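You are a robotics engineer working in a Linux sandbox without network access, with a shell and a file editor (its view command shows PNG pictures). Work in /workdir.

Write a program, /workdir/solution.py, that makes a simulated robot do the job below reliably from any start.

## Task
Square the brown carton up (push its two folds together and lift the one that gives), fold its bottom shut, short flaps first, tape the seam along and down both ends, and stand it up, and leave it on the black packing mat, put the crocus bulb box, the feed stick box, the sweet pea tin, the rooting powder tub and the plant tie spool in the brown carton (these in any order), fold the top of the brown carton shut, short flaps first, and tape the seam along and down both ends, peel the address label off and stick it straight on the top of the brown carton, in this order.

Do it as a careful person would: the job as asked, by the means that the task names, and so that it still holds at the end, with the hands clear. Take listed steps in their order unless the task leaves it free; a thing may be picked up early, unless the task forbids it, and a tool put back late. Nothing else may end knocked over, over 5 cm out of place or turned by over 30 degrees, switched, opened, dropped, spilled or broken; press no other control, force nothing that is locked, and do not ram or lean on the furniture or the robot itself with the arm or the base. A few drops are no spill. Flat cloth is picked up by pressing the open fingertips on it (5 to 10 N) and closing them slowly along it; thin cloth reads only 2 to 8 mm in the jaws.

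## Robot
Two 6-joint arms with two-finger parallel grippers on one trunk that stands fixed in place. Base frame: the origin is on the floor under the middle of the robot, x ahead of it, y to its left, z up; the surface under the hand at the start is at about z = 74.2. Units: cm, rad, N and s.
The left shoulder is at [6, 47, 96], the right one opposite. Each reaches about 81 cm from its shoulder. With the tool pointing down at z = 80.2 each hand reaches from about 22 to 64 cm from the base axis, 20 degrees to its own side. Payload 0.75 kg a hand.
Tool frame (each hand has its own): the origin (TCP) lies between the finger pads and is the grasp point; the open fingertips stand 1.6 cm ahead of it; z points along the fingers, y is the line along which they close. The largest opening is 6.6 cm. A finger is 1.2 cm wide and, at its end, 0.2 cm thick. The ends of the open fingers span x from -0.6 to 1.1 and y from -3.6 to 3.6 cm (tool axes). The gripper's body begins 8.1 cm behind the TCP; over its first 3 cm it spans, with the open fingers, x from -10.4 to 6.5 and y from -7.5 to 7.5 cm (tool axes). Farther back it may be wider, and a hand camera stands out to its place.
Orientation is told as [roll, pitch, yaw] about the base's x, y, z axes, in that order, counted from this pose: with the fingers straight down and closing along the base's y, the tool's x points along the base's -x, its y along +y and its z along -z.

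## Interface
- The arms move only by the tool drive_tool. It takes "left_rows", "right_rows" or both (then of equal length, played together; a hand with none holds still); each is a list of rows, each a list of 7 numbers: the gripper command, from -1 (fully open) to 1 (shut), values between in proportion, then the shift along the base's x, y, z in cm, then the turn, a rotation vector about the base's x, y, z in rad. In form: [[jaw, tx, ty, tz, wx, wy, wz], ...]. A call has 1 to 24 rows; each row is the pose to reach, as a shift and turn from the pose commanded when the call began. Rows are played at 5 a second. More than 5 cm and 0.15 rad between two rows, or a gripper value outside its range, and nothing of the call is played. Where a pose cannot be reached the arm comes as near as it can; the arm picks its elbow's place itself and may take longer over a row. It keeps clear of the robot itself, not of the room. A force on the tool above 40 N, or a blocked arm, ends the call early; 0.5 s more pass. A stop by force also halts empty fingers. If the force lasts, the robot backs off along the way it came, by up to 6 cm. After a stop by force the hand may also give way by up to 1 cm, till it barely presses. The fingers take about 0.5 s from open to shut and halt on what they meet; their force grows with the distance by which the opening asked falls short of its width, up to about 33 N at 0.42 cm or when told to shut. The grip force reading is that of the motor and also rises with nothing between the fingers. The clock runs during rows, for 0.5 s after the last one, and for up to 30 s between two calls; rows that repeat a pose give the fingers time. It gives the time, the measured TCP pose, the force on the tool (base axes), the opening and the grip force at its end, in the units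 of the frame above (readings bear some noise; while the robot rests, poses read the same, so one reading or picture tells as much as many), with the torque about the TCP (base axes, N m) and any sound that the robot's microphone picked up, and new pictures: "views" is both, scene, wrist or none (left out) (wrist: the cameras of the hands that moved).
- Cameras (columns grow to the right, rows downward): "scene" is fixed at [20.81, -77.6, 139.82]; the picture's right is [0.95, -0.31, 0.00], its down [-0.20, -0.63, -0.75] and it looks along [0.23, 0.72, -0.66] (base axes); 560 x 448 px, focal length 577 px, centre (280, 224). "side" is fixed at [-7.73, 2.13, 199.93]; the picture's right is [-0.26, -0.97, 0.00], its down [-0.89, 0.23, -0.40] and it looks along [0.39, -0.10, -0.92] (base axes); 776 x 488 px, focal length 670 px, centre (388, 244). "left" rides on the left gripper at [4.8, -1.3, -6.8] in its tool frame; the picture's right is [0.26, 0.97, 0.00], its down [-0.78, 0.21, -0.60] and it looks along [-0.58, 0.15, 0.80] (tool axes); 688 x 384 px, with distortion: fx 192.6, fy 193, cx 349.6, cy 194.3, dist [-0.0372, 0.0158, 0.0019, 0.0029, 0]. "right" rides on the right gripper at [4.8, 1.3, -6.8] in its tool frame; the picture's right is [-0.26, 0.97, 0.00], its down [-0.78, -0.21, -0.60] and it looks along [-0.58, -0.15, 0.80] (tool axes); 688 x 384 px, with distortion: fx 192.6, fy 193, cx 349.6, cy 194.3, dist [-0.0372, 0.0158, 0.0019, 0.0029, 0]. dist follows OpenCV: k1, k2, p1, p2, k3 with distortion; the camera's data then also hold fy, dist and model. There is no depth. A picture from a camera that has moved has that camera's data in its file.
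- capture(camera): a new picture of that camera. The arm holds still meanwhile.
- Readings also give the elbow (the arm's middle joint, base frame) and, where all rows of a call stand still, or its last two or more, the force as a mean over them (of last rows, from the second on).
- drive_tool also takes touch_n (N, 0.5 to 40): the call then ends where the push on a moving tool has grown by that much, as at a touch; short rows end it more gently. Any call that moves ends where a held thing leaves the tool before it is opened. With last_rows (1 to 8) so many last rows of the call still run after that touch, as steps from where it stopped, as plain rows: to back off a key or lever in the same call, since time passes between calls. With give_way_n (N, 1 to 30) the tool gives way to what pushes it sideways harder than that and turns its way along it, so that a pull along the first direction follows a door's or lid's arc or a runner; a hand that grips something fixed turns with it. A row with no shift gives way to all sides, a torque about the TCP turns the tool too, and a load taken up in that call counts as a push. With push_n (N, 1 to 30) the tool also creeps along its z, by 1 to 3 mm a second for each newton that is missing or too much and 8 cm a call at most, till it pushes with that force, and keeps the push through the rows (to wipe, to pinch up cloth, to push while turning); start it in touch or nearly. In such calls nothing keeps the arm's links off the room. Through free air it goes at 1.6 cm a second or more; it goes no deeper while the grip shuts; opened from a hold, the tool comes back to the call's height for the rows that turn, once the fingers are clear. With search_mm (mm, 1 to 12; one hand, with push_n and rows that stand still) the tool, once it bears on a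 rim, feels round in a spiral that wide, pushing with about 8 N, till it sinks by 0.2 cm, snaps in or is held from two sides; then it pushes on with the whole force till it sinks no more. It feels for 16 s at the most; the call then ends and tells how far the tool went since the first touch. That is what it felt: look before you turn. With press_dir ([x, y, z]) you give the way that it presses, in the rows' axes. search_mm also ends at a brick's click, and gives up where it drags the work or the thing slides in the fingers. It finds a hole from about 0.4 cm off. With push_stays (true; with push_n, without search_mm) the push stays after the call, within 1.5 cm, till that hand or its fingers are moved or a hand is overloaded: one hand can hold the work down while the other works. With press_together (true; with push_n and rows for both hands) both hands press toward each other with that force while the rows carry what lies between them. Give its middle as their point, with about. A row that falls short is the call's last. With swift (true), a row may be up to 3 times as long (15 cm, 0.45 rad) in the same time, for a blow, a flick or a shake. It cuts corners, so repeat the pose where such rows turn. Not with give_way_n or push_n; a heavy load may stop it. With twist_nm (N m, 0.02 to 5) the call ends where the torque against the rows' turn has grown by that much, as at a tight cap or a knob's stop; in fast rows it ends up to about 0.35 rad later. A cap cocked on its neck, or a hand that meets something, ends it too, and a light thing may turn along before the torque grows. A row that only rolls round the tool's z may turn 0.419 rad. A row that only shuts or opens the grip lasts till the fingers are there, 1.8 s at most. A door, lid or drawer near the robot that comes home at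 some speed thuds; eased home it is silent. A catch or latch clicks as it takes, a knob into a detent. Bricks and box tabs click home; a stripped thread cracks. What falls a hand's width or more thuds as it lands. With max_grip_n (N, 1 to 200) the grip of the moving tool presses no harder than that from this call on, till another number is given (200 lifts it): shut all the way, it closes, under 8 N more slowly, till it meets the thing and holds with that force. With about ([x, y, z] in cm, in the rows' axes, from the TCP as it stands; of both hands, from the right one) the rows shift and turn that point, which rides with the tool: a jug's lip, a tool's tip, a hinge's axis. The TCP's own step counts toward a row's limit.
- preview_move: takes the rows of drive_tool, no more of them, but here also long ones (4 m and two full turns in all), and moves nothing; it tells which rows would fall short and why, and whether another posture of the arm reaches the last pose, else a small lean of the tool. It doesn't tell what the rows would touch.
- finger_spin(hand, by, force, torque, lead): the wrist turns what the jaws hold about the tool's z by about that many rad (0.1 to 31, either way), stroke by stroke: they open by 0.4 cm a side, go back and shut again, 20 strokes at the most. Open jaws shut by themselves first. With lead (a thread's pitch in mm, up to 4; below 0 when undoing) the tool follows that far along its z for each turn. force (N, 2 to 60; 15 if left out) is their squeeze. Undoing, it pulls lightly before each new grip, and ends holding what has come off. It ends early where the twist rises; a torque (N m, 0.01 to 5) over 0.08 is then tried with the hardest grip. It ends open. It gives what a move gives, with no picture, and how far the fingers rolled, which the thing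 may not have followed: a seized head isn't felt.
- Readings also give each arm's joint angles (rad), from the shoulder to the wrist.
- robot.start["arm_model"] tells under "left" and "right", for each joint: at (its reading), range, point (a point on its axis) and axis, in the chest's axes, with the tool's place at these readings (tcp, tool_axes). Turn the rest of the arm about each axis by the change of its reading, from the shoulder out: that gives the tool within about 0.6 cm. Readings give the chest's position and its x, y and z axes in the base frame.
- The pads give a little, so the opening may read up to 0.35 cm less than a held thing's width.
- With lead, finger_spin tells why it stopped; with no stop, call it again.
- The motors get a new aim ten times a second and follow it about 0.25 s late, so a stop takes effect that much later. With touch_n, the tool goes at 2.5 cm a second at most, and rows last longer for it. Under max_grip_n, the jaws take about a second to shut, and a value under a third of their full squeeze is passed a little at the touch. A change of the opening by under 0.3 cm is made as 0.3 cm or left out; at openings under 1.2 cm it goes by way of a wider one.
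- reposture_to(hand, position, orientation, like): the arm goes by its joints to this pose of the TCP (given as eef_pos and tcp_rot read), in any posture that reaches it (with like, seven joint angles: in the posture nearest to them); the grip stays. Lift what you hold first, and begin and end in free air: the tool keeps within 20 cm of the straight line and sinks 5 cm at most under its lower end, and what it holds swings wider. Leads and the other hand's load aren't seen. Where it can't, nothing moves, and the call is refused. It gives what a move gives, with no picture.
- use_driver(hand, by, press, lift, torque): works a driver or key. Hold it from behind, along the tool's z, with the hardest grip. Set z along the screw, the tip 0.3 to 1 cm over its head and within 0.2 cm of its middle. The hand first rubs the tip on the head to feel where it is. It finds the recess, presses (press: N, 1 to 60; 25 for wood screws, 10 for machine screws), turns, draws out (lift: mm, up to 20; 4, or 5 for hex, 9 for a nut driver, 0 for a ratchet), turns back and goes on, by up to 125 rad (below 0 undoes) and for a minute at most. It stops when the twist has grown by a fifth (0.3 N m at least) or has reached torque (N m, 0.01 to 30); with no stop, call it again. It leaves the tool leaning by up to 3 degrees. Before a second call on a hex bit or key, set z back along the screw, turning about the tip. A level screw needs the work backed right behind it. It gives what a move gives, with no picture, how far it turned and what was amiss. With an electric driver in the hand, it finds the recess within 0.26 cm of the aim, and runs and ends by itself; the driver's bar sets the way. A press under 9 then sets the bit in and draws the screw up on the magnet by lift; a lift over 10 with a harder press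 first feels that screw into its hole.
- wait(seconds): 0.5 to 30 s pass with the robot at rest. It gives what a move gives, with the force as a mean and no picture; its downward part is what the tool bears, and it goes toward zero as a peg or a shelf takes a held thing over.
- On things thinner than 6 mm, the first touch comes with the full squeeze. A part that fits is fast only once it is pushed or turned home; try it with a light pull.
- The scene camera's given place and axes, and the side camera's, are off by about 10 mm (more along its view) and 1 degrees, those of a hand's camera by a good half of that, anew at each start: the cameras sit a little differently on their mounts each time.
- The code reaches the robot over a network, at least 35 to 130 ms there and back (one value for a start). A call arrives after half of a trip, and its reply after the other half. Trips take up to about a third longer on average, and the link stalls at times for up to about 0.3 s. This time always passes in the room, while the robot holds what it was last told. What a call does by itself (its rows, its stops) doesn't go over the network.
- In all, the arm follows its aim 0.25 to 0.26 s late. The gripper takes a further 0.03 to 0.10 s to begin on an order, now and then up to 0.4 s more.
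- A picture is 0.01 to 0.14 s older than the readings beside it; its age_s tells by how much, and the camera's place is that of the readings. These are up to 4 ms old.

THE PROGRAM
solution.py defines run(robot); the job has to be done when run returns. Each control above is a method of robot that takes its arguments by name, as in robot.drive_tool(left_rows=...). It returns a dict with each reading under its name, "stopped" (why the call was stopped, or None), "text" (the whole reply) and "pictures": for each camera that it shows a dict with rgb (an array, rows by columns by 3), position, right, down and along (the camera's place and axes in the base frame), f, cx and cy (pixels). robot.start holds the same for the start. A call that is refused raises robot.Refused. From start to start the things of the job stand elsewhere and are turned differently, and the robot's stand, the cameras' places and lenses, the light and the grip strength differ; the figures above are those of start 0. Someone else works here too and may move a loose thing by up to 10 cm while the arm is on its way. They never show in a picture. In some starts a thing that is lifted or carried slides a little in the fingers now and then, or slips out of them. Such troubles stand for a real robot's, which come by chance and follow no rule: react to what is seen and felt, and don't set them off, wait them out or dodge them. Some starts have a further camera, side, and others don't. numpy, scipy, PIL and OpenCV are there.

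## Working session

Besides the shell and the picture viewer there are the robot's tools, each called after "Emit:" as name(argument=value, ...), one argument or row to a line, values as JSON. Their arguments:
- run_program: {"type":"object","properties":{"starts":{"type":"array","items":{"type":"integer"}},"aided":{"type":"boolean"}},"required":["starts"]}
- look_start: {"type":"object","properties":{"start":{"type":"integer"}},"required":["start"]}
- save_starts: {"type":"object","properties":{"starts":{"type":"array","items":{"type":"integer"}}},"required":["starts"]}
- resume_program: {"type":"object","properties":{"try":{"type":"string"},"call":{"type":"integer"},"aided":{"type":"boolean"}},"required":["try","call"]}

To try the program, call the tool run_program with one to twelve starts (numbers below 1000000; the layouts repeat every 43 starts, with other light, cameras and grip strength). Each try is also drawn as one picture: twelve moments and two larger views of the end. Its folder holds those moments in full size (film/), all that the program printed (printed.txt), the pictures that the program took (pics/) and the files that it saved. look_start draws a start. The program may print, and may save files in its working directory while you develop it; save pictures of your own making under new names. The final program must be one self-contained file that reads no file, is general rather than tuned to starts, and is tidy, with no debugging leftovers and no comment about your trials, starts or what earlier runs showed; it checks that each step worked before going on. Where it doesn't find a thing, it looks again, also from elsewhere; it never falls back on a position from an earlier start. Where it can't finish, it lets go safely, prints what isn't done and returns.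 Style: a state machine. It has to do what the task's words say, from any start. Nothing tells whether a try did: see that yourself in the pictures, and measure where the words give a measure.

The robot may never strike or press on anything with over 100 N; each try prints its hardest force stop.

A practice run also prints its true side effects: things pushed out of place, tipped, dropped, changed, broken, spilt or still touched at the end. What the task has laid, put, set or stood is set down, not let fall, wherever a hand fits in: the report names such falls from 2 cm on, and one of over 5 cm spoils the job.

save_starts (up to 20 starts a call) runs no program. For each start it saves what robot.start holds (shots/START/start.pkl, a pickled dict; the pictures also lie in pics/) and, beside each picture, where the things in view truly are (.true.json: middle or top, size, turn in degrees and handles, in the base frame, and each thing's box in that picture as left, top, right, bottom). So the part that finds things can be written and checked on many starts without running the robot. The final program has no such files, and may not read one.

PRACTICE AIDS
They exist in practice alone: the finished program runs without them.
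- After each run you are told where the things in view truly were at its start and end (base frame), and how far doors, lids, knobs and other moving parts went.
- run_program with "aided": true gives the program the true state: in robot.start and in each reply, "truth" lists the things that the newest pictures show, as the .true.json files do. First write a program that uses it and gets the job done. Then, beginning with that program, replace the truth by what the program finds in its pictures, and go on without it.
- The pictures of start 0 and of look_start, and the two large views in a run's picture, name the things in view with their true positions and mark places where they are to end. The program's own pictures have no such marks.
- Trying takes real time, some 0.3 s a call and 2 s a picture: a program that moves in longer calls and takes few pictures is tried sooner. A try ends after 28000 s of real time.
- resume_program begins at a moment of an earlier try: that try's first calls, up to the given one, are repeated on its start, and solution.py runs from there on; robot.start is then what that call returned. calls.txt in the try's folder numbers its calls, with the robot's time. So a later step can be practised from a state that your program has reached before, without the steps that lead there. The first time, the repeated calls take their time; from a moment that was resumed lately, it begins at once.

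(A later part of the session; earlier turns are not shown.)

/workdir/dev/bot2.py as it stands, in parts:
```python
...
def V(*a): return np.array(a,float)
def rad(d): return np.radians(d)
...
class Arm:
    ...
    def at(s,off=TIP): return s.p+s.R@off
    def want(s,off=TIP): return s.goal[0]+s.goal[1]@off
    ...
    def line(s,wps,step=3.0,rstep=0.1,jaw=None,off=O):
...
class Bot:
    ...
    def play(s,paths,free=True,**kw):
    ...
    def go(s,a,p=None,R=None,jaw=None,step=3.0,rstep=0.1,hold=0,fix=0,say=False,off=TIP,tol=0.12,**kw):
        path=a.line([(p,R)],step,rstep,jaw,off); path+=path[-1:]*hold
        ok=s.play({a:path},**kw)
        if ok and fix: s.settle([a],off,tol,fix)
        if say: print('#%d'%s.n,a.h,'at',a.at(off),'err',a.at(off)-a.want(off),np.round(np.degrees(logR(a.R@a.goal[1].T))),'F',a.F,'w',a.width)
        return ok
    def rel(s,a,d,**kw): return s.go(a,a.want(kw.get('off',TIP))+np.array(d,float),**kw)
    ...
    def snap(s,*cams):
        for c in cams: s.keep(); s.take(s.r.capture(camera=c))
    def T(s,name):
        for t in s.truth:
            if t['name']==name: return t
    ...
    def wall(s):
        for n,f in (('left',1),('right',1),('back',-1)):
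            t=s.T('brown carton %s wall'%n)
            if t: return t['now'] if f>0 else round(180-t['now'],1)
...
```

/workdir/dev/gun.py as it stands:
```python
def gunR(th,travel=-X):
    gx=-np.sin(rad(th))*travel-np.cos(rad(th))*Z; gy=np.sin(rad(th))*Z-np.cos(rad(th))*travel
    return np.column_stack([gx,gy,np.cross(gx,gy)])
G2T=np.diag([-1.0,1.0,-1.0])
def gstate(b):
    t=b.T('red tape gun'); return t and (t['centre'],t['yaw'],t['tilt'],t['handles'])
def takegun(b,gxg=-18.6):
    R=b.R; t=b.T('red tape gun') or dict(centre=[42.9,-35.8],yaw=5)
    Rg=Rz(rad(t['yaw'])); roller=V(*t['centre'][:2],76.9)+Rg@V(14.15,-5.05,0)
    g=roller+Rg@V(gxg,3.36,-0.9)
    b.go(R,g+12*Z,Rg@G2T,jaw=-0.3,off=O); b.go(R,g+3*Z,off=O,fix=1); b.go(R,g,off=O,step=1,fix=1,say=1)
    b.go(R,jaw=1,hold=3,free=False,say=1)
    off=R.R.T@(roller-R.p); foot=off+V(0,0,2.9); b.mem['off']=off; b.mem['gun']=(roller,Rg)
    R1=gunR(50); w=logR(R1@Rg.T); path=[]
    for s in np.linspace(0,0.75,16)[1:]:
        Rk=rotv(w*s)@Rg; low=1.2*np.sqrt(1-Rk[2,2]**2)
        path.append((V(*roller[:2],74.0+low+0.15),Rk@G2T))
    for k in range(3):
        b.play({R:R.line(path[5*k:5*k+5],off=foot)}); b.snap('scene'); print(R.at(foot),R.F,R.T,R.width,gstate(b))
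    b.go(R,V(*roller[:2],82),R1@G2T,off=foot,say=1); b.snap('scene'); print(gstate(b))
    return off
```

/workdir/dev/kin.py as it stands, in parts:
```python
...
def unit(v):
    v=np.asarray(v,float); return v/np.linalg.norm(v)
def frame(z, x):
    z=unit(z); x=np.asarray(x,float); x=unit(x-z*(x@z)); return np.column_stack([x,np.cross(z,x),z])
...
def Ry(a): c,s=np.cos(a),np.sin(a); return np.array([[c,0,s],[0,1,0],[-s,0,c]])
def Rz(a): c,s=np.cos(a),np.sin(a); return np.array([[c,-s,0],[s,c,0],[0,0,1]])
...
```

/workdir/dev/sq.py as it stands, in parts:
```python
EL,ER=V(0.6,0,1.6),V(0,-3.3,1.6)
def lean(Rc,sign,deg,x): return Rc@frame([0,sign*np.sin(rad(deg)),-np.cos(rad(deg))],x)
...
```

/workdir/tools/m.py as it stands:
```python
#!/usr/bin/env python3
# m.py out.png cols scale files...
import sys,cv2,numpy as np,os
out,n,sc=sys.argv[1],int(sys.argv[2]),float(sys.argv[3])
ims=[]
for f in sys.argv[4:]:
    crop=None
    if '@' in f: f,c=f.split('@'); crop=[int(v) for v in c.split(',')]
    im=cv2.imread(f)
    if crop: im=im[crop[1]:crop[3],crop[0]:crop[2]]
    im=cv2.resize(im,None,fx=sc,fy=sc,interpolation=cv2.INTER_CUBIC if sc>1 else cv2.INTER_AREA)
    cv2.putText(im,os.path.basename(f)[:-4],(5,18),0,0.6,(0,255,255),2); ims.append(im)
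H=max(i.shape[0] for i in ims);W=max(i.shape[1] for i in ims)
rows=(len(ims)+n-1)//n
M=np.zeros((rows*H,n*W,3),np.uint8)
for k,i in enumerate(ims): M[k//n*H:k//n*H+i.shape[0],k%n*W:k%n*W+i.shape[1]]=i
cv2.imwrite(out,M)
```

Emit:
resume_program(
  try="033_start21",
  call=35,
  aided=true,
)

```text
start 21: the program ran to its end; ended at 59 s after 26 calls; force stops 0; side effects: sw carton left is still touched; sw carton left top is still touched; sw gun is still touched; picture: runs/034_start21/film.png
truly, at the start (base frame, cm): brown carton middle [38.5, 0.5, 74.4], turned -90.0 degrees; black packing mat top [38.5, -7.0, 74.2], turned 90.0 degrees; crocus bulb box middle [33.4, 27.2, 76.0], turned -89.0 degrees; brown carton inside top [34.0, 0.5, 82.0], turned -90.0 degrees; feed stick box middle [42.5, 24.8, 75.2], turned -70.0 degrees; sweet pea tin middle [54.4, 19.2, 75.1], turned -37.0 degrees; rooting powder tub middle [56.6, 27.4, 76.0], turned -85.0 degrees; plant tie spool middle [56.5, 3.4, 76.0], turned 29.0 degrees; address label middle [61.5, -17.0, 81.5], turned -90.0 degrees; hanging planter middle [57.0, 41.0, 121.1], turned 90.0 degrees; brown carton front bottom flap middle [29.6, 0.5, 74.4], turned to 0.0 degrees (shut 90.0, open 0.0); brown carton back bottom flap middle [29.6, -14.5, 75.3], turned to 0.0 degrees (shut 90.0, open 0.0); brown carton left wall middle [38.5, 4.0, 75.0], turned to 2.0 degrees (shut 90.0, open 0.0); brown carton left bottom flap middle [30.0, 4.0, 75.0], turned to 0.0 degrees (shut 90.0, open 0.0); brown carton back wall middle [38.5, -14.5, 75.3], turned to 178.0 degrees (shut 90.0, open 0.0); brown carton left top flap middle [47.0, 4.0, 75.0], turned to 0.0 degrees (shut 90.0, open 0.0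)
truly, at the end (base frame, cm): black packing mat top [38.5, -7.0, 74.2], turned 90.0 degrees; crocus bulb box middle [33.4, 27.2, 76.0], turned -89.0 degrees; brown carton inside top [34.5, 0.0, 82.0], turned -90.0 degrees; feed stick box middle [42.5, 24.8, 75.2], turned -70.0 degrees; sweet pea tin middle [54.4, 19.2, 75.1], turned -37.0 degrees; rooting powder tub middle [56.6, 27.4, 76.0], turned -85.0 degrees; plant tie spool middle [56.5, 3.4, 76.0], turned 29.0 degrees; address label middle [61.5, -17.0, 81.5], turned -90.0 degrees; brown carton front top flap middle [47.8, 0.0, 74.4], turned to 0.1 degrees (shut 90.0, open 0.0); brown carton left top flap middle [47.4, 3.5, 75.0], turned to 0.2 degrees (shut 90.0, open 0.0); brown carton left wall middle [38.9, 3.5, 75.0], turned to 2.0 degrees (shut 90.0, open 0.0); red tape gun middle [26.5, -11.6, 93.2], turned 0.0 degrees; brown carton front bottom flap middle [30.1, 0.0, 74.4], turned to 0.0 degrees (shut 90.0, open 0.0); brown carton left bottom flap middle [30.5, 3.5, 75.0], turned to 0.0 degrees (shut 90.0, open 0.0); brown carton back top flap middle [47.8, -15.0, 75.3], turned to 0.4 degrees (shut 90.0, open 0.0); brown carton back wall middle [38.9, -15.0, 75.3], turned to 178.0 degrees (shut 90.0, open 0.0)
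truly, parts that move: brown carton front bottom flap turns from 90 (shut) to 0 (open) degrees: 0 at the start, 0 to 0 on the way, 0 at the end; brown carton back bottom flap turns from 90 (shut) to 0 (open) degrees: 0 at the start, 0 to 0 on the way, 0 at the end; brown carton left wall turns from 90 (shut) to 0 (open) degrees: 2 at the start, 2 to 2 on the way, 2 at the end; brown carton left bottom flap turns from 90 (shut) to 0 (open) degrees: 0 at the start, 0 to 0 on the way, 0 at the end; brown carton back wall turns from 90 (shut) to 0 (open) degrees: 178 at the start, 178 to 178 on the way, 178 at the end; brown carton left top flap turns from 90 (shut) to 0 (open) degrees: 0 at the start, 0 to 0.4 on the way, 0.2 at the end; brown carton back top flap turns from 90 (shut) to 0 (open) degrees: 0 at the start, 0 to 0.4 on the way, 0.4 at the end; brown carton front top flap turns from 90 (shut) to 0 (open) degrees: 0 at the start, 0 to 0.1 on the way, 0.1 at the end
#37 a [ 46.   -11.9   77.56] [ 0.    0.1  -0.04] F [ 1.5 -0.3 -0.3] T [-0.15  0.37 -0.04] 2.17
#38 dn [ 45.93 -11.81  77.41] [-0.07  0.19  0.21] F [-0.9  0.2  0.4] T [0.04 0.19 0.02] 2.17
#39 dn [ 46.16 -11.87  77.42] [0.16 0.13 0.62] F [-3.8 -1.7  3.6] T [-0.1  -0.02  0.03] 2.17
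#40 dn [ 46.41 -11.71  77.38] [0.41 0.29 0.98] F [-4.9 -2.1  5.6] T [-0.18 -0.2  -0.04] 2.17
#41 dn [ 46.58 -11.6   77.37] [0.58 0.4  1.37] F [-5.3 -2.4  6.2] T [-0.15 -0.36 -0.03] 2.17
#42 dn [ 46.81 -11.42  77.21] [0.81 0.58 1.61] F [-4.4 -2.3  7.2] T [-0.07 -0.51 -0.01] 2.17
#43 dn [ 46.97 -11.38  77.09] [0.97 0.62 1.89] F [-4.7 -2.5  9.5] T [-0.04 -0.68 -0.02] 2.17
#45 drag [ 45.74 -11.57  77.01] [1.24 0.43 1.81] F [ 5.2  1.2 -1.1] T [-0.05 -0.61  0.05] 2.17
#46 drag [ 44.22 -11.57  76.98] [1.22 0.43 1.78] F [ 5.3  1.7 -1. ] T [-0.03 -0.55 -0.01] 2.17
#47 drag [ 42.67 -11.53  76.99] [1.17 0.47 1.79] F [5.5 2.  0. ] T [-0.01 -0.56  0.04] 2.17
#48 drag [ 41.23 -11.52  76.97] [1.23 0.48 1.77] F [ 4.4  2.2 -0.6] T [-0.06 -0.53 -0.02] 2.19
#49 drag [ 39.62 -11.42  76.94] [1.12 0.58 1.74] F [ 5.1  1.7 -2.4] T [-0.02 -0.49  0.06] 2.19
#50 drag [ 38.18 -11.44  76.92] [1.18 0.56 1.72] F [ 5.1  1.8 -2.3] T [-0.04 -0.49  0.08] 2.19
#51 drag [ 36.65 -11.32  76.91] [1.15 0.68 1.71] F [ 3.1  1.4 -3.3] T [-0.11 -0.51  0.04] 2.19
#52 drag [ 35.04 -11.22  76.92] [1.04 0.78 1.72] F [ 5.3  2.5 -2.5] T [-0.13 -0.48  0.  ] 2.19
['address label', 'black packing mat', 'crocus bulb box', 'feed stick box', 'plant tie spool', 'red tape gun', 'rooting powder tub', 'sweet pea tin']
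([27.1, -11.5, 90.0], 1.0, 90, [[19.1, -11.6, 95.2]])
#56 up [ 34.16 -11.76  77.19] [0.16 0.24 0.49] F [  4.4   3.3 -10.4] T [ 0.2   0.11 -0.05] 2.17
#57 up [ 34.14 -11.8   78.61] [0.14 0.2  0.41] F [  4.    3.2 -11.2] T [ 0.19  0.18 -0.05] 2.17
#58 up [ 33.9  -11.69  79.97] [-0.1   0.31  0.27] F [  2.4   2.7 -10.7] T [ 0.17  0.22 -0.01] 2.17
([26.5, -11.6, 93.2], 0.0, 89, [[18.9, -11.7, 98.9]])
```

```bash
cd /workdir; P=runs/034_start21/pics; ls $P/*.png | xargs -n1 basename | tr '\n' ' '; python3 tools/m.py tmp/a.png 2 1.0 $(ls $P/0[0-9][0-9]_left.png | tail -3) $(ls $P/*_scene.png | tail -1)@100,150,400,400
```

```text
041_left.png 052_left.png 062_left.png 064_scene.png 065_side.png 069_left.png 070_scene.png 071_side.png 
```

View /workdir/tmp/a.png

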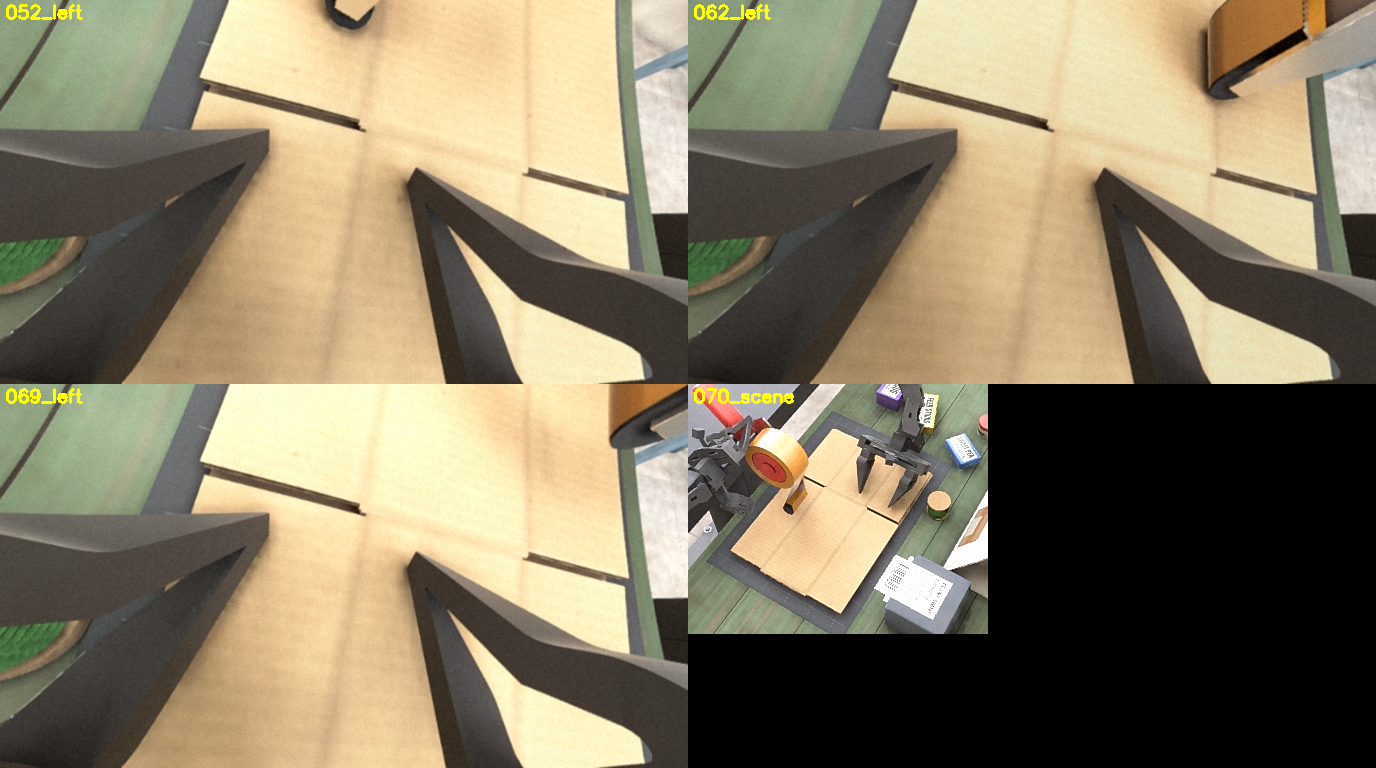

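```bash
cd /workdir; P=runs/003_start0/pics; Q=runs/004_start0/pics; python3 tools/m.py tmp/a.png 2 1.0 $P/009_right.png $P/011_right.png; python3 tools/m.py tmp/b.png 3 3.0 $Q/003_right.png@270,0,420,160 $P/007_right.png@220,50,370,210 $Q/006_right.png@290,0,440,160;  python3 -c "
from PIL import Image
a=Image.open('tmp/a.png');b=Image.open('tmp/b.png');c=Image.new('RGB',(max(a.width,b.width),a.height+b.height));c.paste(a,(0,0));c.paste(b,(0,a.height));c.save('tmp/a.png')"
```

```text
(no output)
```

View /workdir/tmp/a.png

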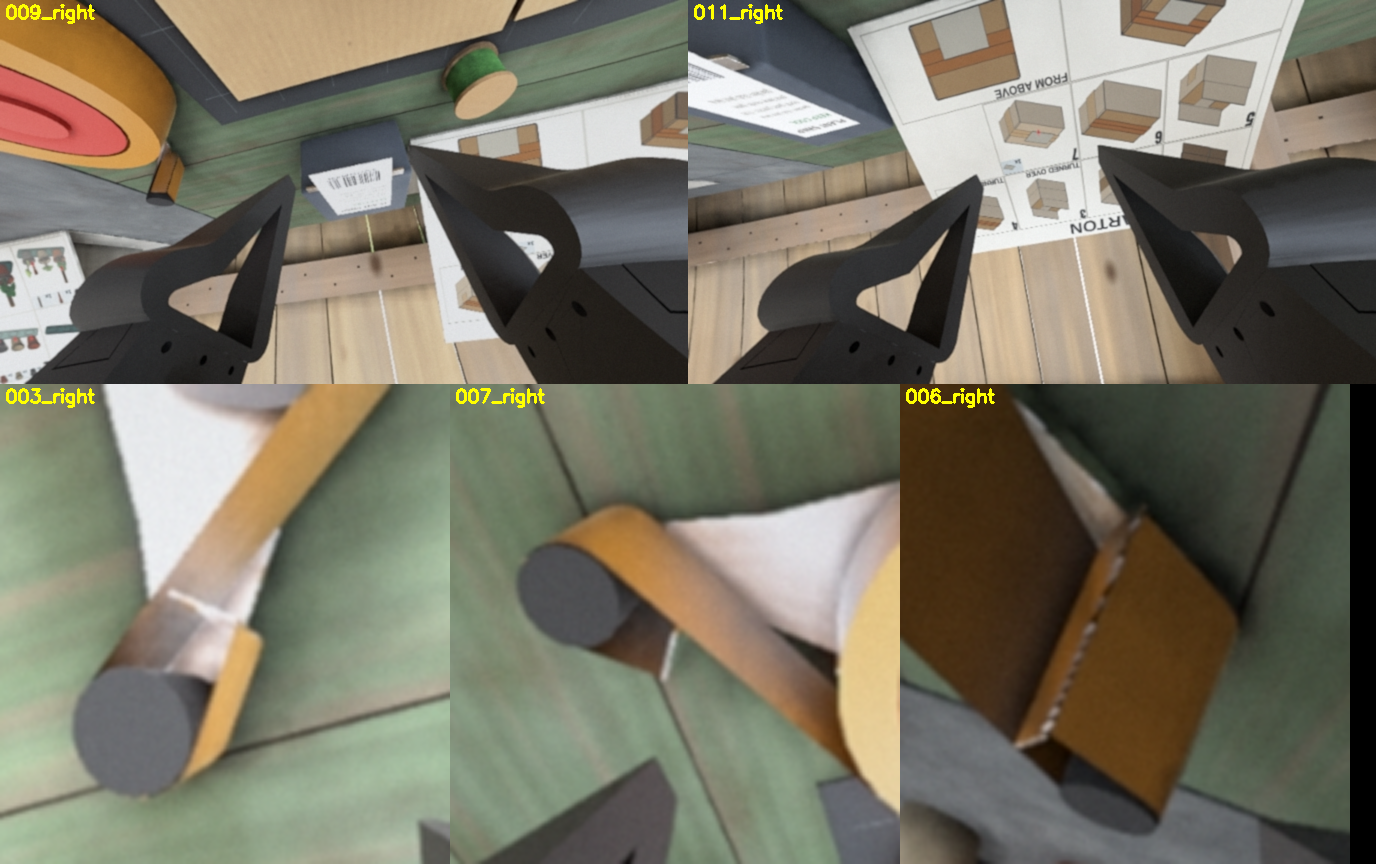

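```bash
cd /workdir; cat >> dev/gun.py <<'EOF'
def look(b,a,target,frm,up=Z,jaw=-1):
    d=unit(np.array(target)-frm); R=frame(d,up); R=R@Ry(rad(17))
    b.go(a,frm-R@V(4.8,-1.3 if a.h=='left' else 1.3,-6.8),R,off=O,jaw=jaw)
EOF
cat > dev/e17.py <<'EOF'
def main(b):
    L,R=b.L,b.R; off=b.mem['off']
    def st(tag): print('#%d'%b.n,tag,R.at(off),R.at(off)-R.want(off),'F',R.F,'T',R.T,R.width)
    b.rel(L,6*Z); look(b,L,V(39,4,77),V(44,25,92))
    for th in (0,-28):
        b.go(R,V(41,4,80),gunR(th)@G2T,off=off,fix=1); st('a')
        b.go(R,V(41,4,77.8),off=off,fix=1)
        for i in range(3):
            b.rel(R,-1.0*Z,off=off,free=False,step=0.5); st('dn')
        b.snap('left')
        for i in range(2):
            b.rel(R,-2.5*X,off=off,free=False,step=0.5); st('drag')
        b.snap('left')
        b.rel(R,6*Z,off=off,free=False,step=0.5); st('up')
        b.snap('left'); print(gstate(b),b.T('brown carton left wall'))
EOF
./mk -r 033 35 dev/gun.py dev/e17.py; python3 tools/dry.py 21
```

```text
ok t=31
```

Emit:
resume_program(
  try="033_start21",
  call=35,
  aided=true,
)

```text
start 21: the program ran to its end; ended at 70 s after 28 calls; force stops 0; side effects: sw gun is still touched; picture: runs/035_start21/film.png
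truly, at the start (base frame, cm): brown carton middle [38.5, 0.5, 74.4], turned -90.0 degrees; black packing mat top [38.5, -7.0, 74.2], turned 90.0 degrees; crocus bulb box middle [33.4, 27.2, 76.0], turned -89.0 degrees; brown carton inside top [34.0, 0.5, 82.0], turned -90.0 degrees; feed stick box middle [42.5, 24.8, 75.2], turned -70.0 degrees; sweet pea tin middle [54.4, 19.2, 75.1], turned -37.0 degrees; rooting powder tub middle [56.6, 27.4, 76.0], turned -85.0 degrees; plant tie spool middle [56.5, 3.4, 76.0], turned 29.0 degrees; address label middle [61.5, -17.0, 81.5], turned -90.0 degrees; hanging planter middle [57.0, 41.0, 121.1], turned 90.0 degrees; brown carton front bottom flap middle [29.6, 0.5, 74.4], turned to 0.0 degrees (shut 90.0, open 0.0); brown carton back bottom flap middle [29.6, -14.5, 75.3], turned to 0.0 degrees (shut 90.0, open 0.0); brown carton left wall middle [38.5, 4.0, 75.0], turned to 2.0 degrees (shut 90.0, open 0.0); brown carton left bottom flap middle [30.0, 4.0, 75.0], turned to 0.0 degrees (shut 90.0, open 0.0); brown carton back wall middle [38.5, -14.5, 75.3], turned to 178.0 degrees (shut 90.0, open 0.0); brown carton left top flap middle [47.0, 4.0, 75.0], turned to 0.0 degrees (shut 90.0, open 0.0)
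truly, at the end (base frame, cm): brown carton middle [38.8, 0.3, 74.4], turned -90.0 degrees; black packing mat top [38.5, -7.0, 74.2], turned 90.0 degrees; crocus bulb box middle [33.4, 27.2, 76.0], turned -89.0 degrees; brown carton inside top [34.3, 0.3, 82.0], turned -90.0 degrees; feed stick box middle [42.5, 24.8, 75.2], turned -70.0 degrees; sweet pea tin middle [54.4, 19.2, 75.1], turned -37.0 degrees; rooting powder tub middle [56.6, 27.4, 76.0], turned -85.0 degrees; plant tie spool middle [56.5, 3.4, 76.0], turned 29.0 degrees; address label middle [61.5, -17.0, 81.5], turned -90.0 degrees; red tape gun middle [46.7, 4.1, 90.2], turned -172.0 degrees; brown carton left top flap middle [47.3, 3.8, 75.0], turned to 0.3 degrees (shut 90.0, open 0.0); brown carton left wall middle [38.8, 3.8, 75.0], turned to 2.0 degrees (shut 90.0, open 0.0); brown carton front top flap middle [47.7, 0.3, 74.4], turned to 0.0 degrees (shut 90.0, open 0.0); brown carton left bottom flap middle [30.3, 3.8, 75.0], turned to 0.0 degrees (shut 90.0, open 0.0); brown carton front bottom flap middle [29.9, 0.2, 74.4], turned to 0.0 degrees (shut 90.0, open 0.0); brown carton back top flap middle [47.7, -14.7, 75.3], turned to 0.0 degrees (shut 90.0, open 0.0)
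truly, parts that move: brown carton front bottom flap turns from 90 (shut) to 0 (open) degrees: 0 at the start, 0 to 0 on the way, 0 at the end; brown carton back bottom flap turns from 90 (shut) to 0 (open) degrees: 0 at the start, 0 to 0 on the way, 0 at the end; brown carton left wall turns from 90 (shut) to 0 (open) degrees: 2 at the start, 2 to 2 on the way, 2 at the end; brown carton left bottom flap turns from 90 (shut) to 0 (open) degrees: 0 at the start, 0 to 0 on the way, 0 at the end; brown carton back wall turns from 90 (shut) to 0 (open) degrees: 178 at the start, 178 to 178 on the way, 178 at the end; brown carton left top flap turns from 90 (shut) to 0 (open) degrees: 0 at the start, 0 to 0.4 on the way, 0.3 at the end; brown carton front top flap turns from 90 (shut) to 0 (open) degrees: 0 at the start, 0 to 0 on the way, 0 at the end; brown carton back top flap turns from 90 (shut) to 0 (open) degrees: 0 at the start, 0 to 0 on the way, 0 at the end
#39 a [41.09  3.96 79.8 ] [ 0.09 -0.04 -0.2 ] F [-5.3 -4.5 -3.4] T [-0.09  0.12 -0.05] 2.17
#42 dn [40.92  3.93 76.75] [-0.08 -0.07 -0.05] F [-6.6 -5.2 -0.9] T [-0.14  0.09 -0.02] 2.17
#43 dn [41.04  4.3  76.47] [0.04 0.3  0.67] F [-7.1 -4.9  2.7] T [-0.26  0.31 -0.01] 2.17
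#44 dn [41.22  4.68 76.43] [0.22 0.68 1.63] F [-6.1 -4.4  6.9] T [-0.24  0.38 -0.05] 2.17
#46 drag [39.13  4.56 76.42] [0.63 0.56 1.62] F [ 6.8  5.7 -0.5] T [-0.04  0.33  0.04] 2.17
#47 drag [36.77  4.67 76.39] [0.77 0.67 1.59] F [6.5 5.7 0.3] T [-0.14  0.31 -0.01] 2.17
#49 up [35.94  3.9  80.18] [-0.06 -0.1  -0.62] F [ 0.5 -1.6 -9.4] T [0.19 0.05 0.05] 2.17
([40.3, 4.0, 94.0], -127.0, 86, [[39.1, 4.7, 103.4]]) {'name': 'brown carton left wall', 'centre': [38.8, 3.8, 75.0], 'moves': 'turns', 'axis': [-1.0, 0.0, 0.0], 'pivot': [38.8, -3.7, 75.1], 'now': 2.0, 'shut_open': [90.0, 0.0]}
#52 a [40.82  4.12 79.92] [-0.18  0.12 -0.08] F [-12.4  -9.8  -1.4] T [-0.02 -0.03  0.1 ] 2.17
#55 dn [41.01  3.93 76.96] [ 0.01 -0.07  0.16] F [-11.2  -7.7   0.1] T [-0.08 -0.06 -0.08] 2.17
#56 dn [41.04  4.05 76.1 ] [0.04 0.05 0.3 ] F [-12.2  -7.9   1.2] T [-0.09  0.03 -0.02] 2.17
#57 dn [41.13  4.4  76.06] [0.13 0.4  1.26] F [-11.9  -7.5   4.7] T [-0.24  0.4  -0.04] 2.17
#59 drag [38.82  4.46 75.93] [0.32 0.46 1.13] F [11.7  8.6 -3.7] T [-0.13  0.59 -0.05] 2.17
#60 drag [36.58  4.55 75.92] [0.58 0.55 1.12] F [10.   6.2 -4.1] T [-0.2   0.59  0.  ] 2.17
#62 up [36.27  4.22 80.32] [ 0.27  0.22 -0.48] F [ 9.5  7.8 -9.9] T [ 0.18 -0.09  0.05] 2.17
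([46.7, 4.1, 90.2], -172.0, 87, [[50.0, 4.7, 99.1]]) {'name': 'brown carton left wall', 'centre': [38.8, 3.8, 75.0], 'moves': 'turns', 'axis': [-1.0, 0.0, 0.0], 'pivot': [38.8, -3.7, 75.1], 'now': 2.0, 'shut_open': [90.0, 0.0]}
```

```bash
cd /workdir; P=$(ls -d runs/* | tail -1)/pics; python3 tools/m.py tmp/a.png 3 1.3 $(ls $P/0[0-9][0-9]_left.png | tail -6 | sed 's/$/@170,0,520,250/')
```

```text
(no output)
```

View /workdir/tmp/a.png

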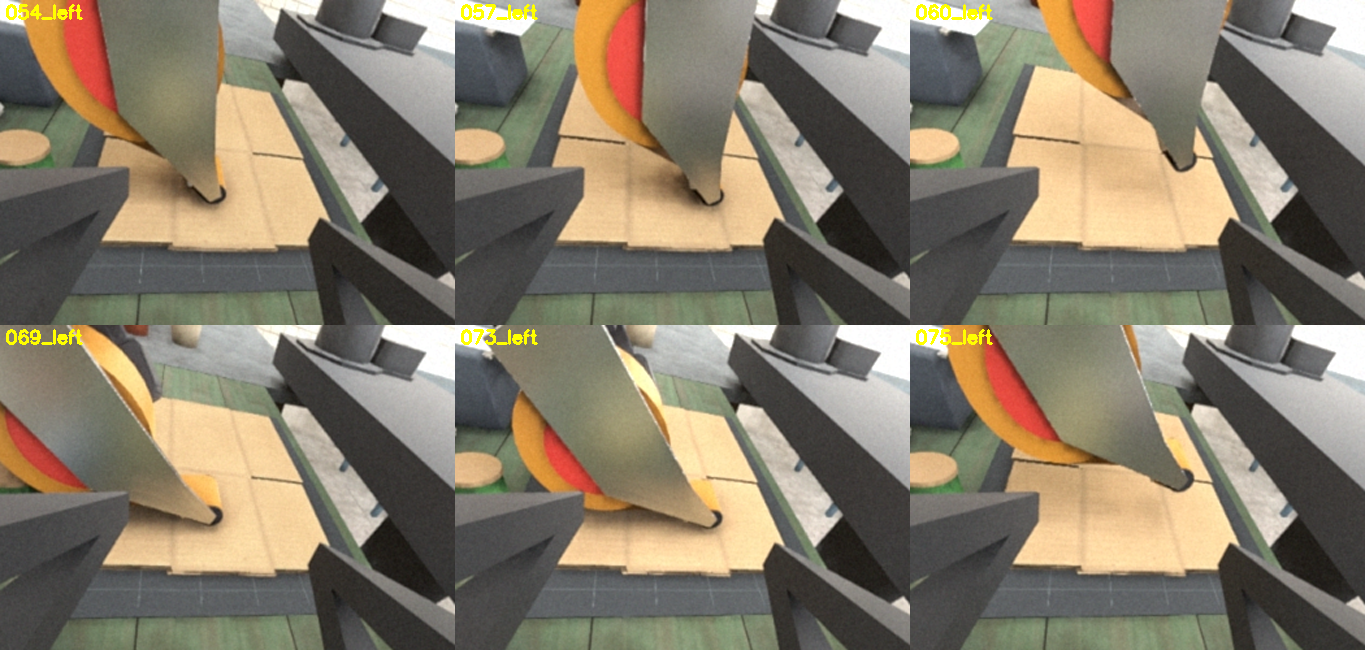

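```bash
cd /workdir; cat > dev/e17.py <<'EOF'
def main(b):
    L,R=b.L,b.R; off=b.mem['off']
    def st(tag): print('#%d'%b.n,tag,R.at(off),R.at(off)-R.want(off),'F',R.F,'T',R.T,R.width)
    b.rel(L,6*Z); look(b,L,V(37,0,77),V(44,25,92))
    for th,p,tr,d,pr in ((30,V(39,4,0),-X,8,3.0),(10,V(35,4,0),-X,-9,4.5),(25,V(27.5,-20,0),Y,11,3.0)):
        b.go(R,p+82*Z,gunR(th,tr)@G2T,off=off)
        b.go(R,p+77.8*Z,off=off,fix=1)
        b.rel(R,-(1+pr)*Z,off=off,free=False,step=0.5,hold=5); st('dn')
        b.snap('left')
        b.rel(R,d*tr,off=off,free=False,step=0.5); st('drag')
        b.rel(R,(5+pr)*Z,off=off,free=False,step=0.5); st('up')
        b.snap('left'); print(gstate(b),b.T('brown carton left wall')['centre'])
EOF
./mk -r 033 35 dev/gun.py dev/e17.py; python3 tools/dry.py 21
```

```text
Traceback (most recent call last):
  File "/workdir/solution.py", line 223, in run
    try: main(b)
         ~~~~^^^
  File "/workdir/solution.py", line 208, in main
    b.go(R,p+82*Z,gunR(th,tr)@G2T,off=off)
    ~~~~^^^^^^^^^^^^^^^^^^^^^^^^^^^^^^^^^^
  File "/workdir/solution.py", line 150, in go
    ok=s.play({a:path},**kw)
  File "/workdir/solution.py", line 118, in play
    plans={a:a.plan(v+v[-1:]*(n-len(v))) for a,v in paths.items()}
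             ~~~~~~^^^^^^^^^^^^^^^^^^^^^
  File "/workdir/solution.py", line 92, in plan
    if margin(q)<0: raise Unreachable('%s %s %s'%(s.h,p,q))
                    ^^^^^^^^^^^^^^^^^^^^^^^^^^^^^^^^^^^^^^^
sol.Unreachable: right [ 36.9   -2.95 100.63] [ 0.97  0.25  2.13  3.18  0.76 -0.3 ]

 t=33
```

```bash
cd /workdir; sed -i 's/,(25,V(27.5,-20,0),Y,11,3.0)/,(30,V(34,-14,0),-X,8,3.0)/' dev/e17.py; ./mk -r 033 35 dev/gun.py dev/e17.py; python3 tools/dry.py 21
```

```text
ok t=49
```

Emit:
resume_program(
  try="033_start21",
  call=35,
  aided=true,
)

```text
start 21: the program ran to its end; ended at 88 s after 26 calls; force stops 0; side effects: sw gun is still touched; picture: runs/036_start21/film.png
truly, at the start (base frame, cm): brown carton middle [38.5, 0.5, 74.4], turned -90.0 degrees; black packing mat top [38.5, -7.0, 74.2], turned 90.0 degrees; crocus bulb box middle [33.4, 27.2, 76.0], turned -89.0 degrees; brown carton inside top [34.0, 0.5, 82.0], turned -90.0 degrees; feed stick box middle [42.5, 24.8, 75.2], turned -70.0 degrees; sweet pea tin middle [54.4, 19.2, 75.1], turned -37.0 degrees; rooting powder tub middle [56.6, 27.4, 76.0], turned -85.0 degrees; plant tie spool middle [56.5, 3.4, 76.0], turned 29.0 degrees; address label middle [61.5, -17.0, 81.5], turned -90.0 degrees; hanging planter middle [57.0, 41.0, 121.1], turned 90.0 degrees; brown carton front bottom flap middle [29.6, 0.5, 74.4], turned to 0.0 degrees (shut 90.0, open 0.0); brown carton back bottom flap middle [29.6, -14.5, 75.3], turned to 0.0 degrees (shut 90.0, open 0.0); brown carton left wall middle [38.5, 4.0, 75.0], turned to 2.0 degrees (shut 90.0, open 0.0); brown carton left bottom flap middle [30.0, 4.0, 75.0], turned to 0.0 degrees (shut 90.0, open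 0.0); brown carton back wall middle [38.5, -14.5, 75.3], turned to 178.0 degrees (shut 90.0, open 0.0); brown carton left top flap middle [47.0, 4.0, 75.0], turned to 0.0 degrees (shut 90.0, open 0.0)
truly, at the end (base frame, cm): brown carton middle [38.8, 0.3, 74.4], turned -90.0 degrees; black packing mat top [38.5, -7.0, 74.2], turned 90.0 degrees; crocus bulb box middle [33.4, 27.2, 76.0], turned -89.0 degrees; brown carton inside top [34.3, 0.3, 82.0], turned -90.0 degrees; feed stick box middle [42.5, 24.8, 75.2], turned -70.0 degrees; sweet pea tin middle [54.4, 19.2, 75.1], turned -37.0 degrees; rooting powder tub middle [56.6, 27.4, 76.0], turned -85.0 degrees; plant tie spool middle [56.5, 3.4, 76.0], turned 29.0 degrees; address label middle [61.5, -17.0, 81.5], turned -90.0 degrees; red tape gun middle [22.2, -13.7, 96.6], turned 1.0 degrees; brown carton left wall middle [38.8, 3.8, 75.0], turned to 2.0 degrees (shut 90.0, open 0.0); brown carton left top flap middle [47.3, 3.8, 75.0], turned to 0.2 degrees (shut 90.0, open 0.0); brown carton left bottom flap middle [30.3, 3.8, 75.0], turned to 0.1 degrees (shut 90.0, open 0.0); brown carton front top flap middle [47.7, 0.3, 74.4], turned to 0.0 degrees (shut 90.0, open 0.0); brown carton front bottom flap middle [29.9, 0.2, 74.4], turned to 0.1 degrees (shut 90.0, open 0.0); brown carton back bottom flap middle [29.9, -14.7, 75.3], turned to 0.4 degrees (shut 90.0, open 0.0)
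truly, parts that move: brown carton front bottom flap turns from 90 (shut) to 0 (open) degrees: 0 at the start, 0 to 0.1 on the way, 0.1 at the end; brown carton back bottom flap turns from 90 (shut) to 0 (open) degrees: 0 at the start, 0 to 0.4 on the way, 0.4 at the end; brown carton left wall turns from 90 (shut) to 0 (open) degrees: 2 at the start, 2 to 2 on the way, 2 at the end; brown carton left bottom flap turns from 90 (shut) to 0 (open) degrees: 0 at the start, 0 to 0.4 on the way, 0.1 at the end; brown carton back wall turns from 90 (shut) to 0 (open) degrees: 178 at the start, 178 to 178 on the way, 178 at the end; brown carton left top flap turns from 90 (shut) to 0 (open) degrees: 0 at the start, 0 to 0.4 on the way, 0.2 at the end; brown carton front top flap turns from 90 (shut) to 0 (open) degrees: 0 at the start, 0 to 0 on the way, 0 at the end; brown carton back top flap turns from 90 (shut) to 0 (open) degrees: 0 at the start, 0 to 0 on the way, 0 at the end
#41 dn [39.4   5.73 76.63] [0.4  1.73 2.83] F [-3.2 -4.4 10.3] T [-0.17 -0.33  0.  ] 2.17
#43 drag [32.13  5.51 76.5 ] [1.13 1.51 2.7 ] F [3.7 4.6 1.7] T [-0.04 -0.49  0.12] 2.17
#44 up [30.78  4.2  81.51] [-0.22  0.2  -0.29] F [  0.4  -0.6 -10.1] T [0.21 0.16 0.01] 2.17
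([27.3, 4.2, 96.1], -8.0, 85, [[21.4, 4.7, 103.6]]) [38.8, 3.8, 75.0]
#49 dn [36.14  6.02 76.35] [1.14 2.02 4.05] F [-1.5 -3.4 18.2] T [-0.6   0.62  0.  ] 2.19
#51 drag [43.39  6.27 75.94] [-0.61  2.27  3.64] F [-7.  -1.7 14.9] T [-0.01  1.04 -0.17] 2.3
#52 up [43.61  3.39 80.09] [-0.39 -0.61 -1.71] F [-0.4  0.8 -9.4] T [0.22 0.1  0.06] 2.24
([45.2, 3.4, 94.7], -81.0, 81, [[43.3, 4.8, 103.9]]) [38.8, 3.8, 75.0]
#57 dn [ 35.85 -12.55  76.31] [1.85 1.45 2.51] F [-3.4 -2.7 16.9] T [-0.24 -0.94 -0.2 ] 2.24
#59 drag [ 27.94 -12.79  76.02] [1.94 1.21 2.22] F [4.  1.7 4. ] T [ 0.   -0.79  0.05] 2.28
#60 up [ 25.9 -13.6  82. ] [-0.1  0.4  0.2] F [ -1.3  -0.4 -10.6] T [0.22 0.15 0.  ] 2.03
([22.2, -13.7, 96.6], 1.0, 90, [[16.2, -13.8, 104.0]]) [38.8, 3.8, 75.0]
```

```bash
cd /workdir; P=$(ls -d runs/* | tail -1)/pics; python3 tools/m.py tmp/a.png 3 1.1 $(ls $P/0[0-9][0-9]_left.png | tail -6 | sed 's/$/@170,0,520,250/')
```

```text
(no output)
```

View /workdir/tmp/a.png

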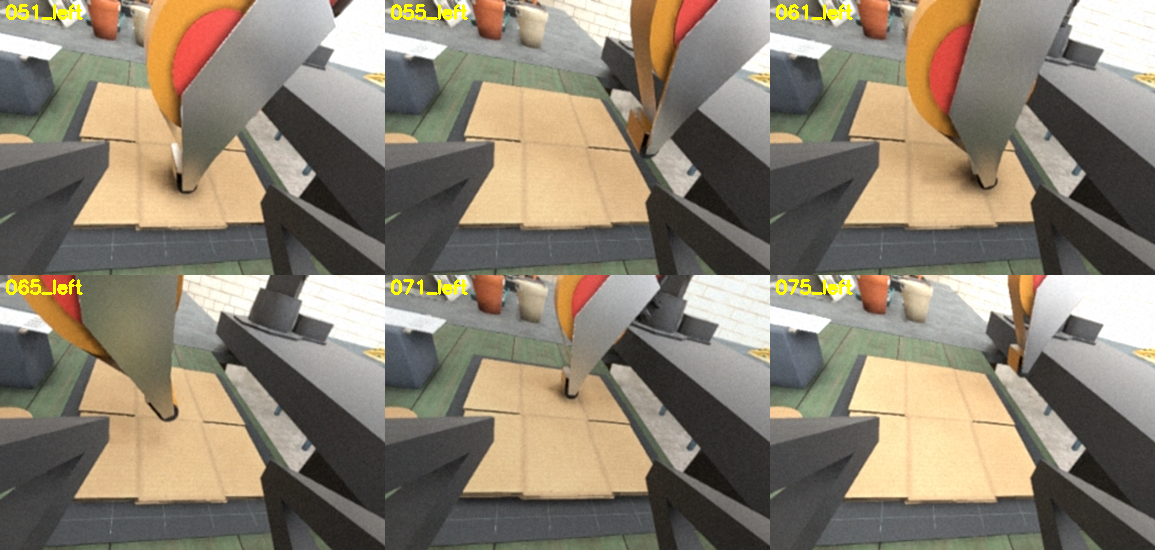

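```bash
cd /workdir; cat dev/e10.py; echo ------; cat dev/e12.py; grep -l "def arc" dev/*.py; tail -n 12 runs/025_start21/calls.txt | cut -c1-150; head -c 1500 runs/025_start21/printed.txt
```

```text
def main(b):
    L,R=b.L,b.R
    Rc,A,z0=pop(b); u=Rc@Y
    A=L.at(EL); B=A-22*u; B[2]=z0[1]+0.35
    def arc(t,r=15): return B+r*(-u*np.cos(rad(t))+Z*np.sin(rad(t)))
    def say(t): print(b.n,t,b.wall(),b.T('brown carton')['centre'],b.T('brown carton')['tilt'],R.at(ER)-arc(t),L.F,R.F)
    b.play({L:L.line([(A-0.8*u-0.2*Z,None)],0.4,off=EL),R:R.line([(arc(25)+0.8*u,None)],0.6,off=ER)},free=False); say(25)
    b.play({L:L.line([(A-0.2*u,None)],0.4,off=EL),R:R.line([(arc(t)+0.3*u,None) for t in range(30,71,5)],2,off=ER)},free=False); say(70)
    b.play({L:L.line([(A+5*u,None),(A+9*u+8*Z,None),(A+16*u+16*Z,None)],2,off=EL),R:R.line([(arc(t,14.6),None) for t in range(72,91,2)],2,off=ER)},free=False); say(90)
    b.mem.update(B=B,u=u)
    b.snap('scene')
    for t in (100,110,120,130,140):
        b.go(R,arc(t,14.8),off=ER,free=False,step=1); say(t)
    b.snap('scene')
    for t in (130,120,110,100,90,80,70,60):
        b.go(R,arc(t,15.1),off=ER,free=False,step=1); say(t)
    b.snap('scene')
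------
def main(b):
    L,R=b.L,b.R; Rc=Rz(0); u=Y
    b.snap('side')
    B=V(39.0,0.8-11,74.2+0.35)
    def pts(th,al): return B+22*(u*np.cos(rad(al))+Z*np.sin(rad(al))), B+15*(-u*np.cos(rad(th-al))+Z*np.sin(rad(th-al)))
    def say(t): print(b.n,np.round(t),b.wall(),b.T('brown carton')['centre'],b.T('brown carton')['tilt'],norm(L.at(EL)-R.at(ER)).__round__(1),L.F,R.F)
    def to(seq):
        pl=[];pr=[]
        for th,al in seq:
            A,C=pts(th,al); d=unit(C-A)
            RL=lean(Rc,-1,18+max(0,th-al-70),-Y); RR=lean(Rc,1,14+al,-X)
            pl.append((L.jaw,A+0.1*d-RL@EL,RL)); pr.append((R.jaw,C-0.3*d-RR@ER,RR))
        b.play({L:pl,R:pr},free=False); say(seq[-1])
    to([(t,a) for t,a in zip(np.linspace(135,100,12),np.linspace(45,28,12))])
    b.snap('scene')
    for i in range(8):
        d=unit(R.want(ER)-L.want(EL))
        b.rel(R,d*0.8+0.15*Z,free=False,off=ER); say(i)
    b.snap('scene')
    b.rel(R,V(0,-5,5)); b.rel(L,V(0,5,0),step=1); say(0)
    b.snap('scene')
dev/e10.py
dev/e7.py
41 46.5 s drive_tool
42 47.7 s drive_tool
43 47.9 s capture
44 49.2 s drive_tool
45 50.4 s drive_tool
46 51.7 s drive_tool
47 53.0 s drive_tool
48 54.2 s drive_tool
49 55.5 s drive_tool
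50 56.8 s drive_tool
51 58.0 s drive_tool
52 58.2 s capture
34 25 10.7 [39.1, 0.7, 75.4] 5 [ 0.81 -0.93 -0.36] [2.  4.2 3.3] [-1.6 -8.  -3.6]
35 70 69.8 [39.0, 0.8, 74.5] 0 [ 0.55 -0.18 -0.1 ] [ 4.2 -0.2 -0.7] [-5.9 -8.8  0.4]
36 90 15.9 [39.5, 10.3, 75.6] 6 [ 0.1   0.03 -0.64] [ 0.2 -0.2 -4.1] [-6.4 -7.9 -0.5]
38 100 15.9 [39.5, 10.3, 75.6] 6 [ 0.1  -0.09 -0.53] [-0.4 -0.6 -4. ] [-6.3 -8.  -2.2]
39 110 15.9 [39.5, 10.3, 75.6] 6 [ 0.11 -0.14 -0.55] [-0.7 -1.2 -2.8] [-7.3 -9.7 -1.3]
40 120 15.9 [39.5, 10.3, 75.6] 6 [ 0.06 -0.22 -0.68] [ 0.1 -1.1 -3.6] [-6.7 -9.8 -0.8]
41 130 15.9 [39.5, 10.3, 75.6] 6 [ 0.02 -0.26 -0.78] [-0.1 -1.1 -2.8] [ -6.6 -10.7  -0.8]
42 140 15.9 [39.5, 10.3, 75.6] 6 [-0.08 -0.35 -0.77] [ 0.2 -0.9 -2.9] [ -7.9 -12.4  -0.7]
44 130 15.9 [39.5, 10.3, 75.6] 6 [-0.05 -0.03 -0.99] [ 0.7 -1.3 -2.6] [ 8.5 11.5 -0.6]
45 120 15.9 [39.5, 10.3, 75.6] 6 [ 0.08  0.06 -0.8 ] [ 1.3 -1.7 -3.2] [ 7.9 11.  -0.8]
46 110 15.9 [39.5, 10.3, 75.6] 6 [ 0.06  0.08 -0.67] [ 0.8 -1.2 -2.7] [ 6.5  9.5 -0.7]
47 100 15.9 [39.5, 10.3, 75.6] 6 [ 0.21  0.12 -0.5 ] [ 0.6 -1.5 -2.9] [ 7.5  8.7 -0.5]
48 90 15.9 [39.5, 10.3, 75.6] 6 [ 0.2   0.13 -0.36] [ 0.9 -1.1 -2. ] [ 6.7  8.5 -0.4]
49 80 15.9 [39.5, 10.3, 75.6] 6 [ 0.31  0.08 -0.23] [ 0.8 -1.4 -2.8] [ 6.4  7.5 -0.3]
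50 70 15.9 [39.5, 10.3, 75.6] 6 [ 0.24  0.13 -0.12] [ 1.1 -0.7 -2. ] [6.3 6.3 0. ]
51 60 15.9 [39.5, 10.3, 75.6] 6 [ 0.19  0.02 -0.02] [ 2.  -0.8 -2.3] [ 6.5  5.6 -0.6]
```

```bash
cd /workdir; cat > dev/e18.py <<'EOF'
def main(b):
    L,R=b.L,b.R; Rc=Rz(0); u=Y
    B=V(39.0,0.8-11,74.2+0.35); A=L.want(EL)
    def arc(t,r=15): return B+r*(-u*np.cos(rad(t))+Z*np.sin(rad(t)))
    def say(t):
        c=b.T('brown carton') or dict(centre=0,tilt=0)
        print(b.n,t,b.wall(),c['centre'],c['tilt'],R.at(ER)-arc(t),R.F)
    b.snap('side')
    ts=np.linspace(70,92,9)[1:]
    b.play({L:L.line([(A,lean(Rc,-1,38,-Y))],off=EL,rstep=0.05),R:R.line([(arc(t)-0.3*Z*(t-70)/22,lean(Rc,1,14-8*(t-70)/22,-X)) for t in ts],2,off=ER)},free=False); say(92)
    for i in range(3): b.rel(R,-0.4*Z,off=ER,free=False); say(92)
    b.snap('scene','right')
    b.go(L,A+V(0,4,4),off=EL); b.go(L,A+V(0,18,18),off=EL); say(92)
    for t,dz in ((100,1.3),(110,1.1),(120,0.9),(130,0.8),(142,0.8)):
        b.go(R,arc(t)-dz*Z,off=ER,free=False,step=1); say(t)
    b.snap('scene')
    for t,dz in ((130,0.4),(120,0.2),(110,0),(100,-0.3)):
        b.go(R,arc(t)-dz*Z,off=ER,free=False,step=1); say(t)
    b.go(R,arc(90)+V(0,-1,3),off=ER,free=False,step=1); say(90)
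    b.go(R,arc(90)+V(0,-12,8),off=ER); b.snap('scene','side'); say(90)
EOF
./mk -r 025 35 dev/sq.py dev/e18.py; python3 tools/dry.py 21
```

```text
ok t=22
```

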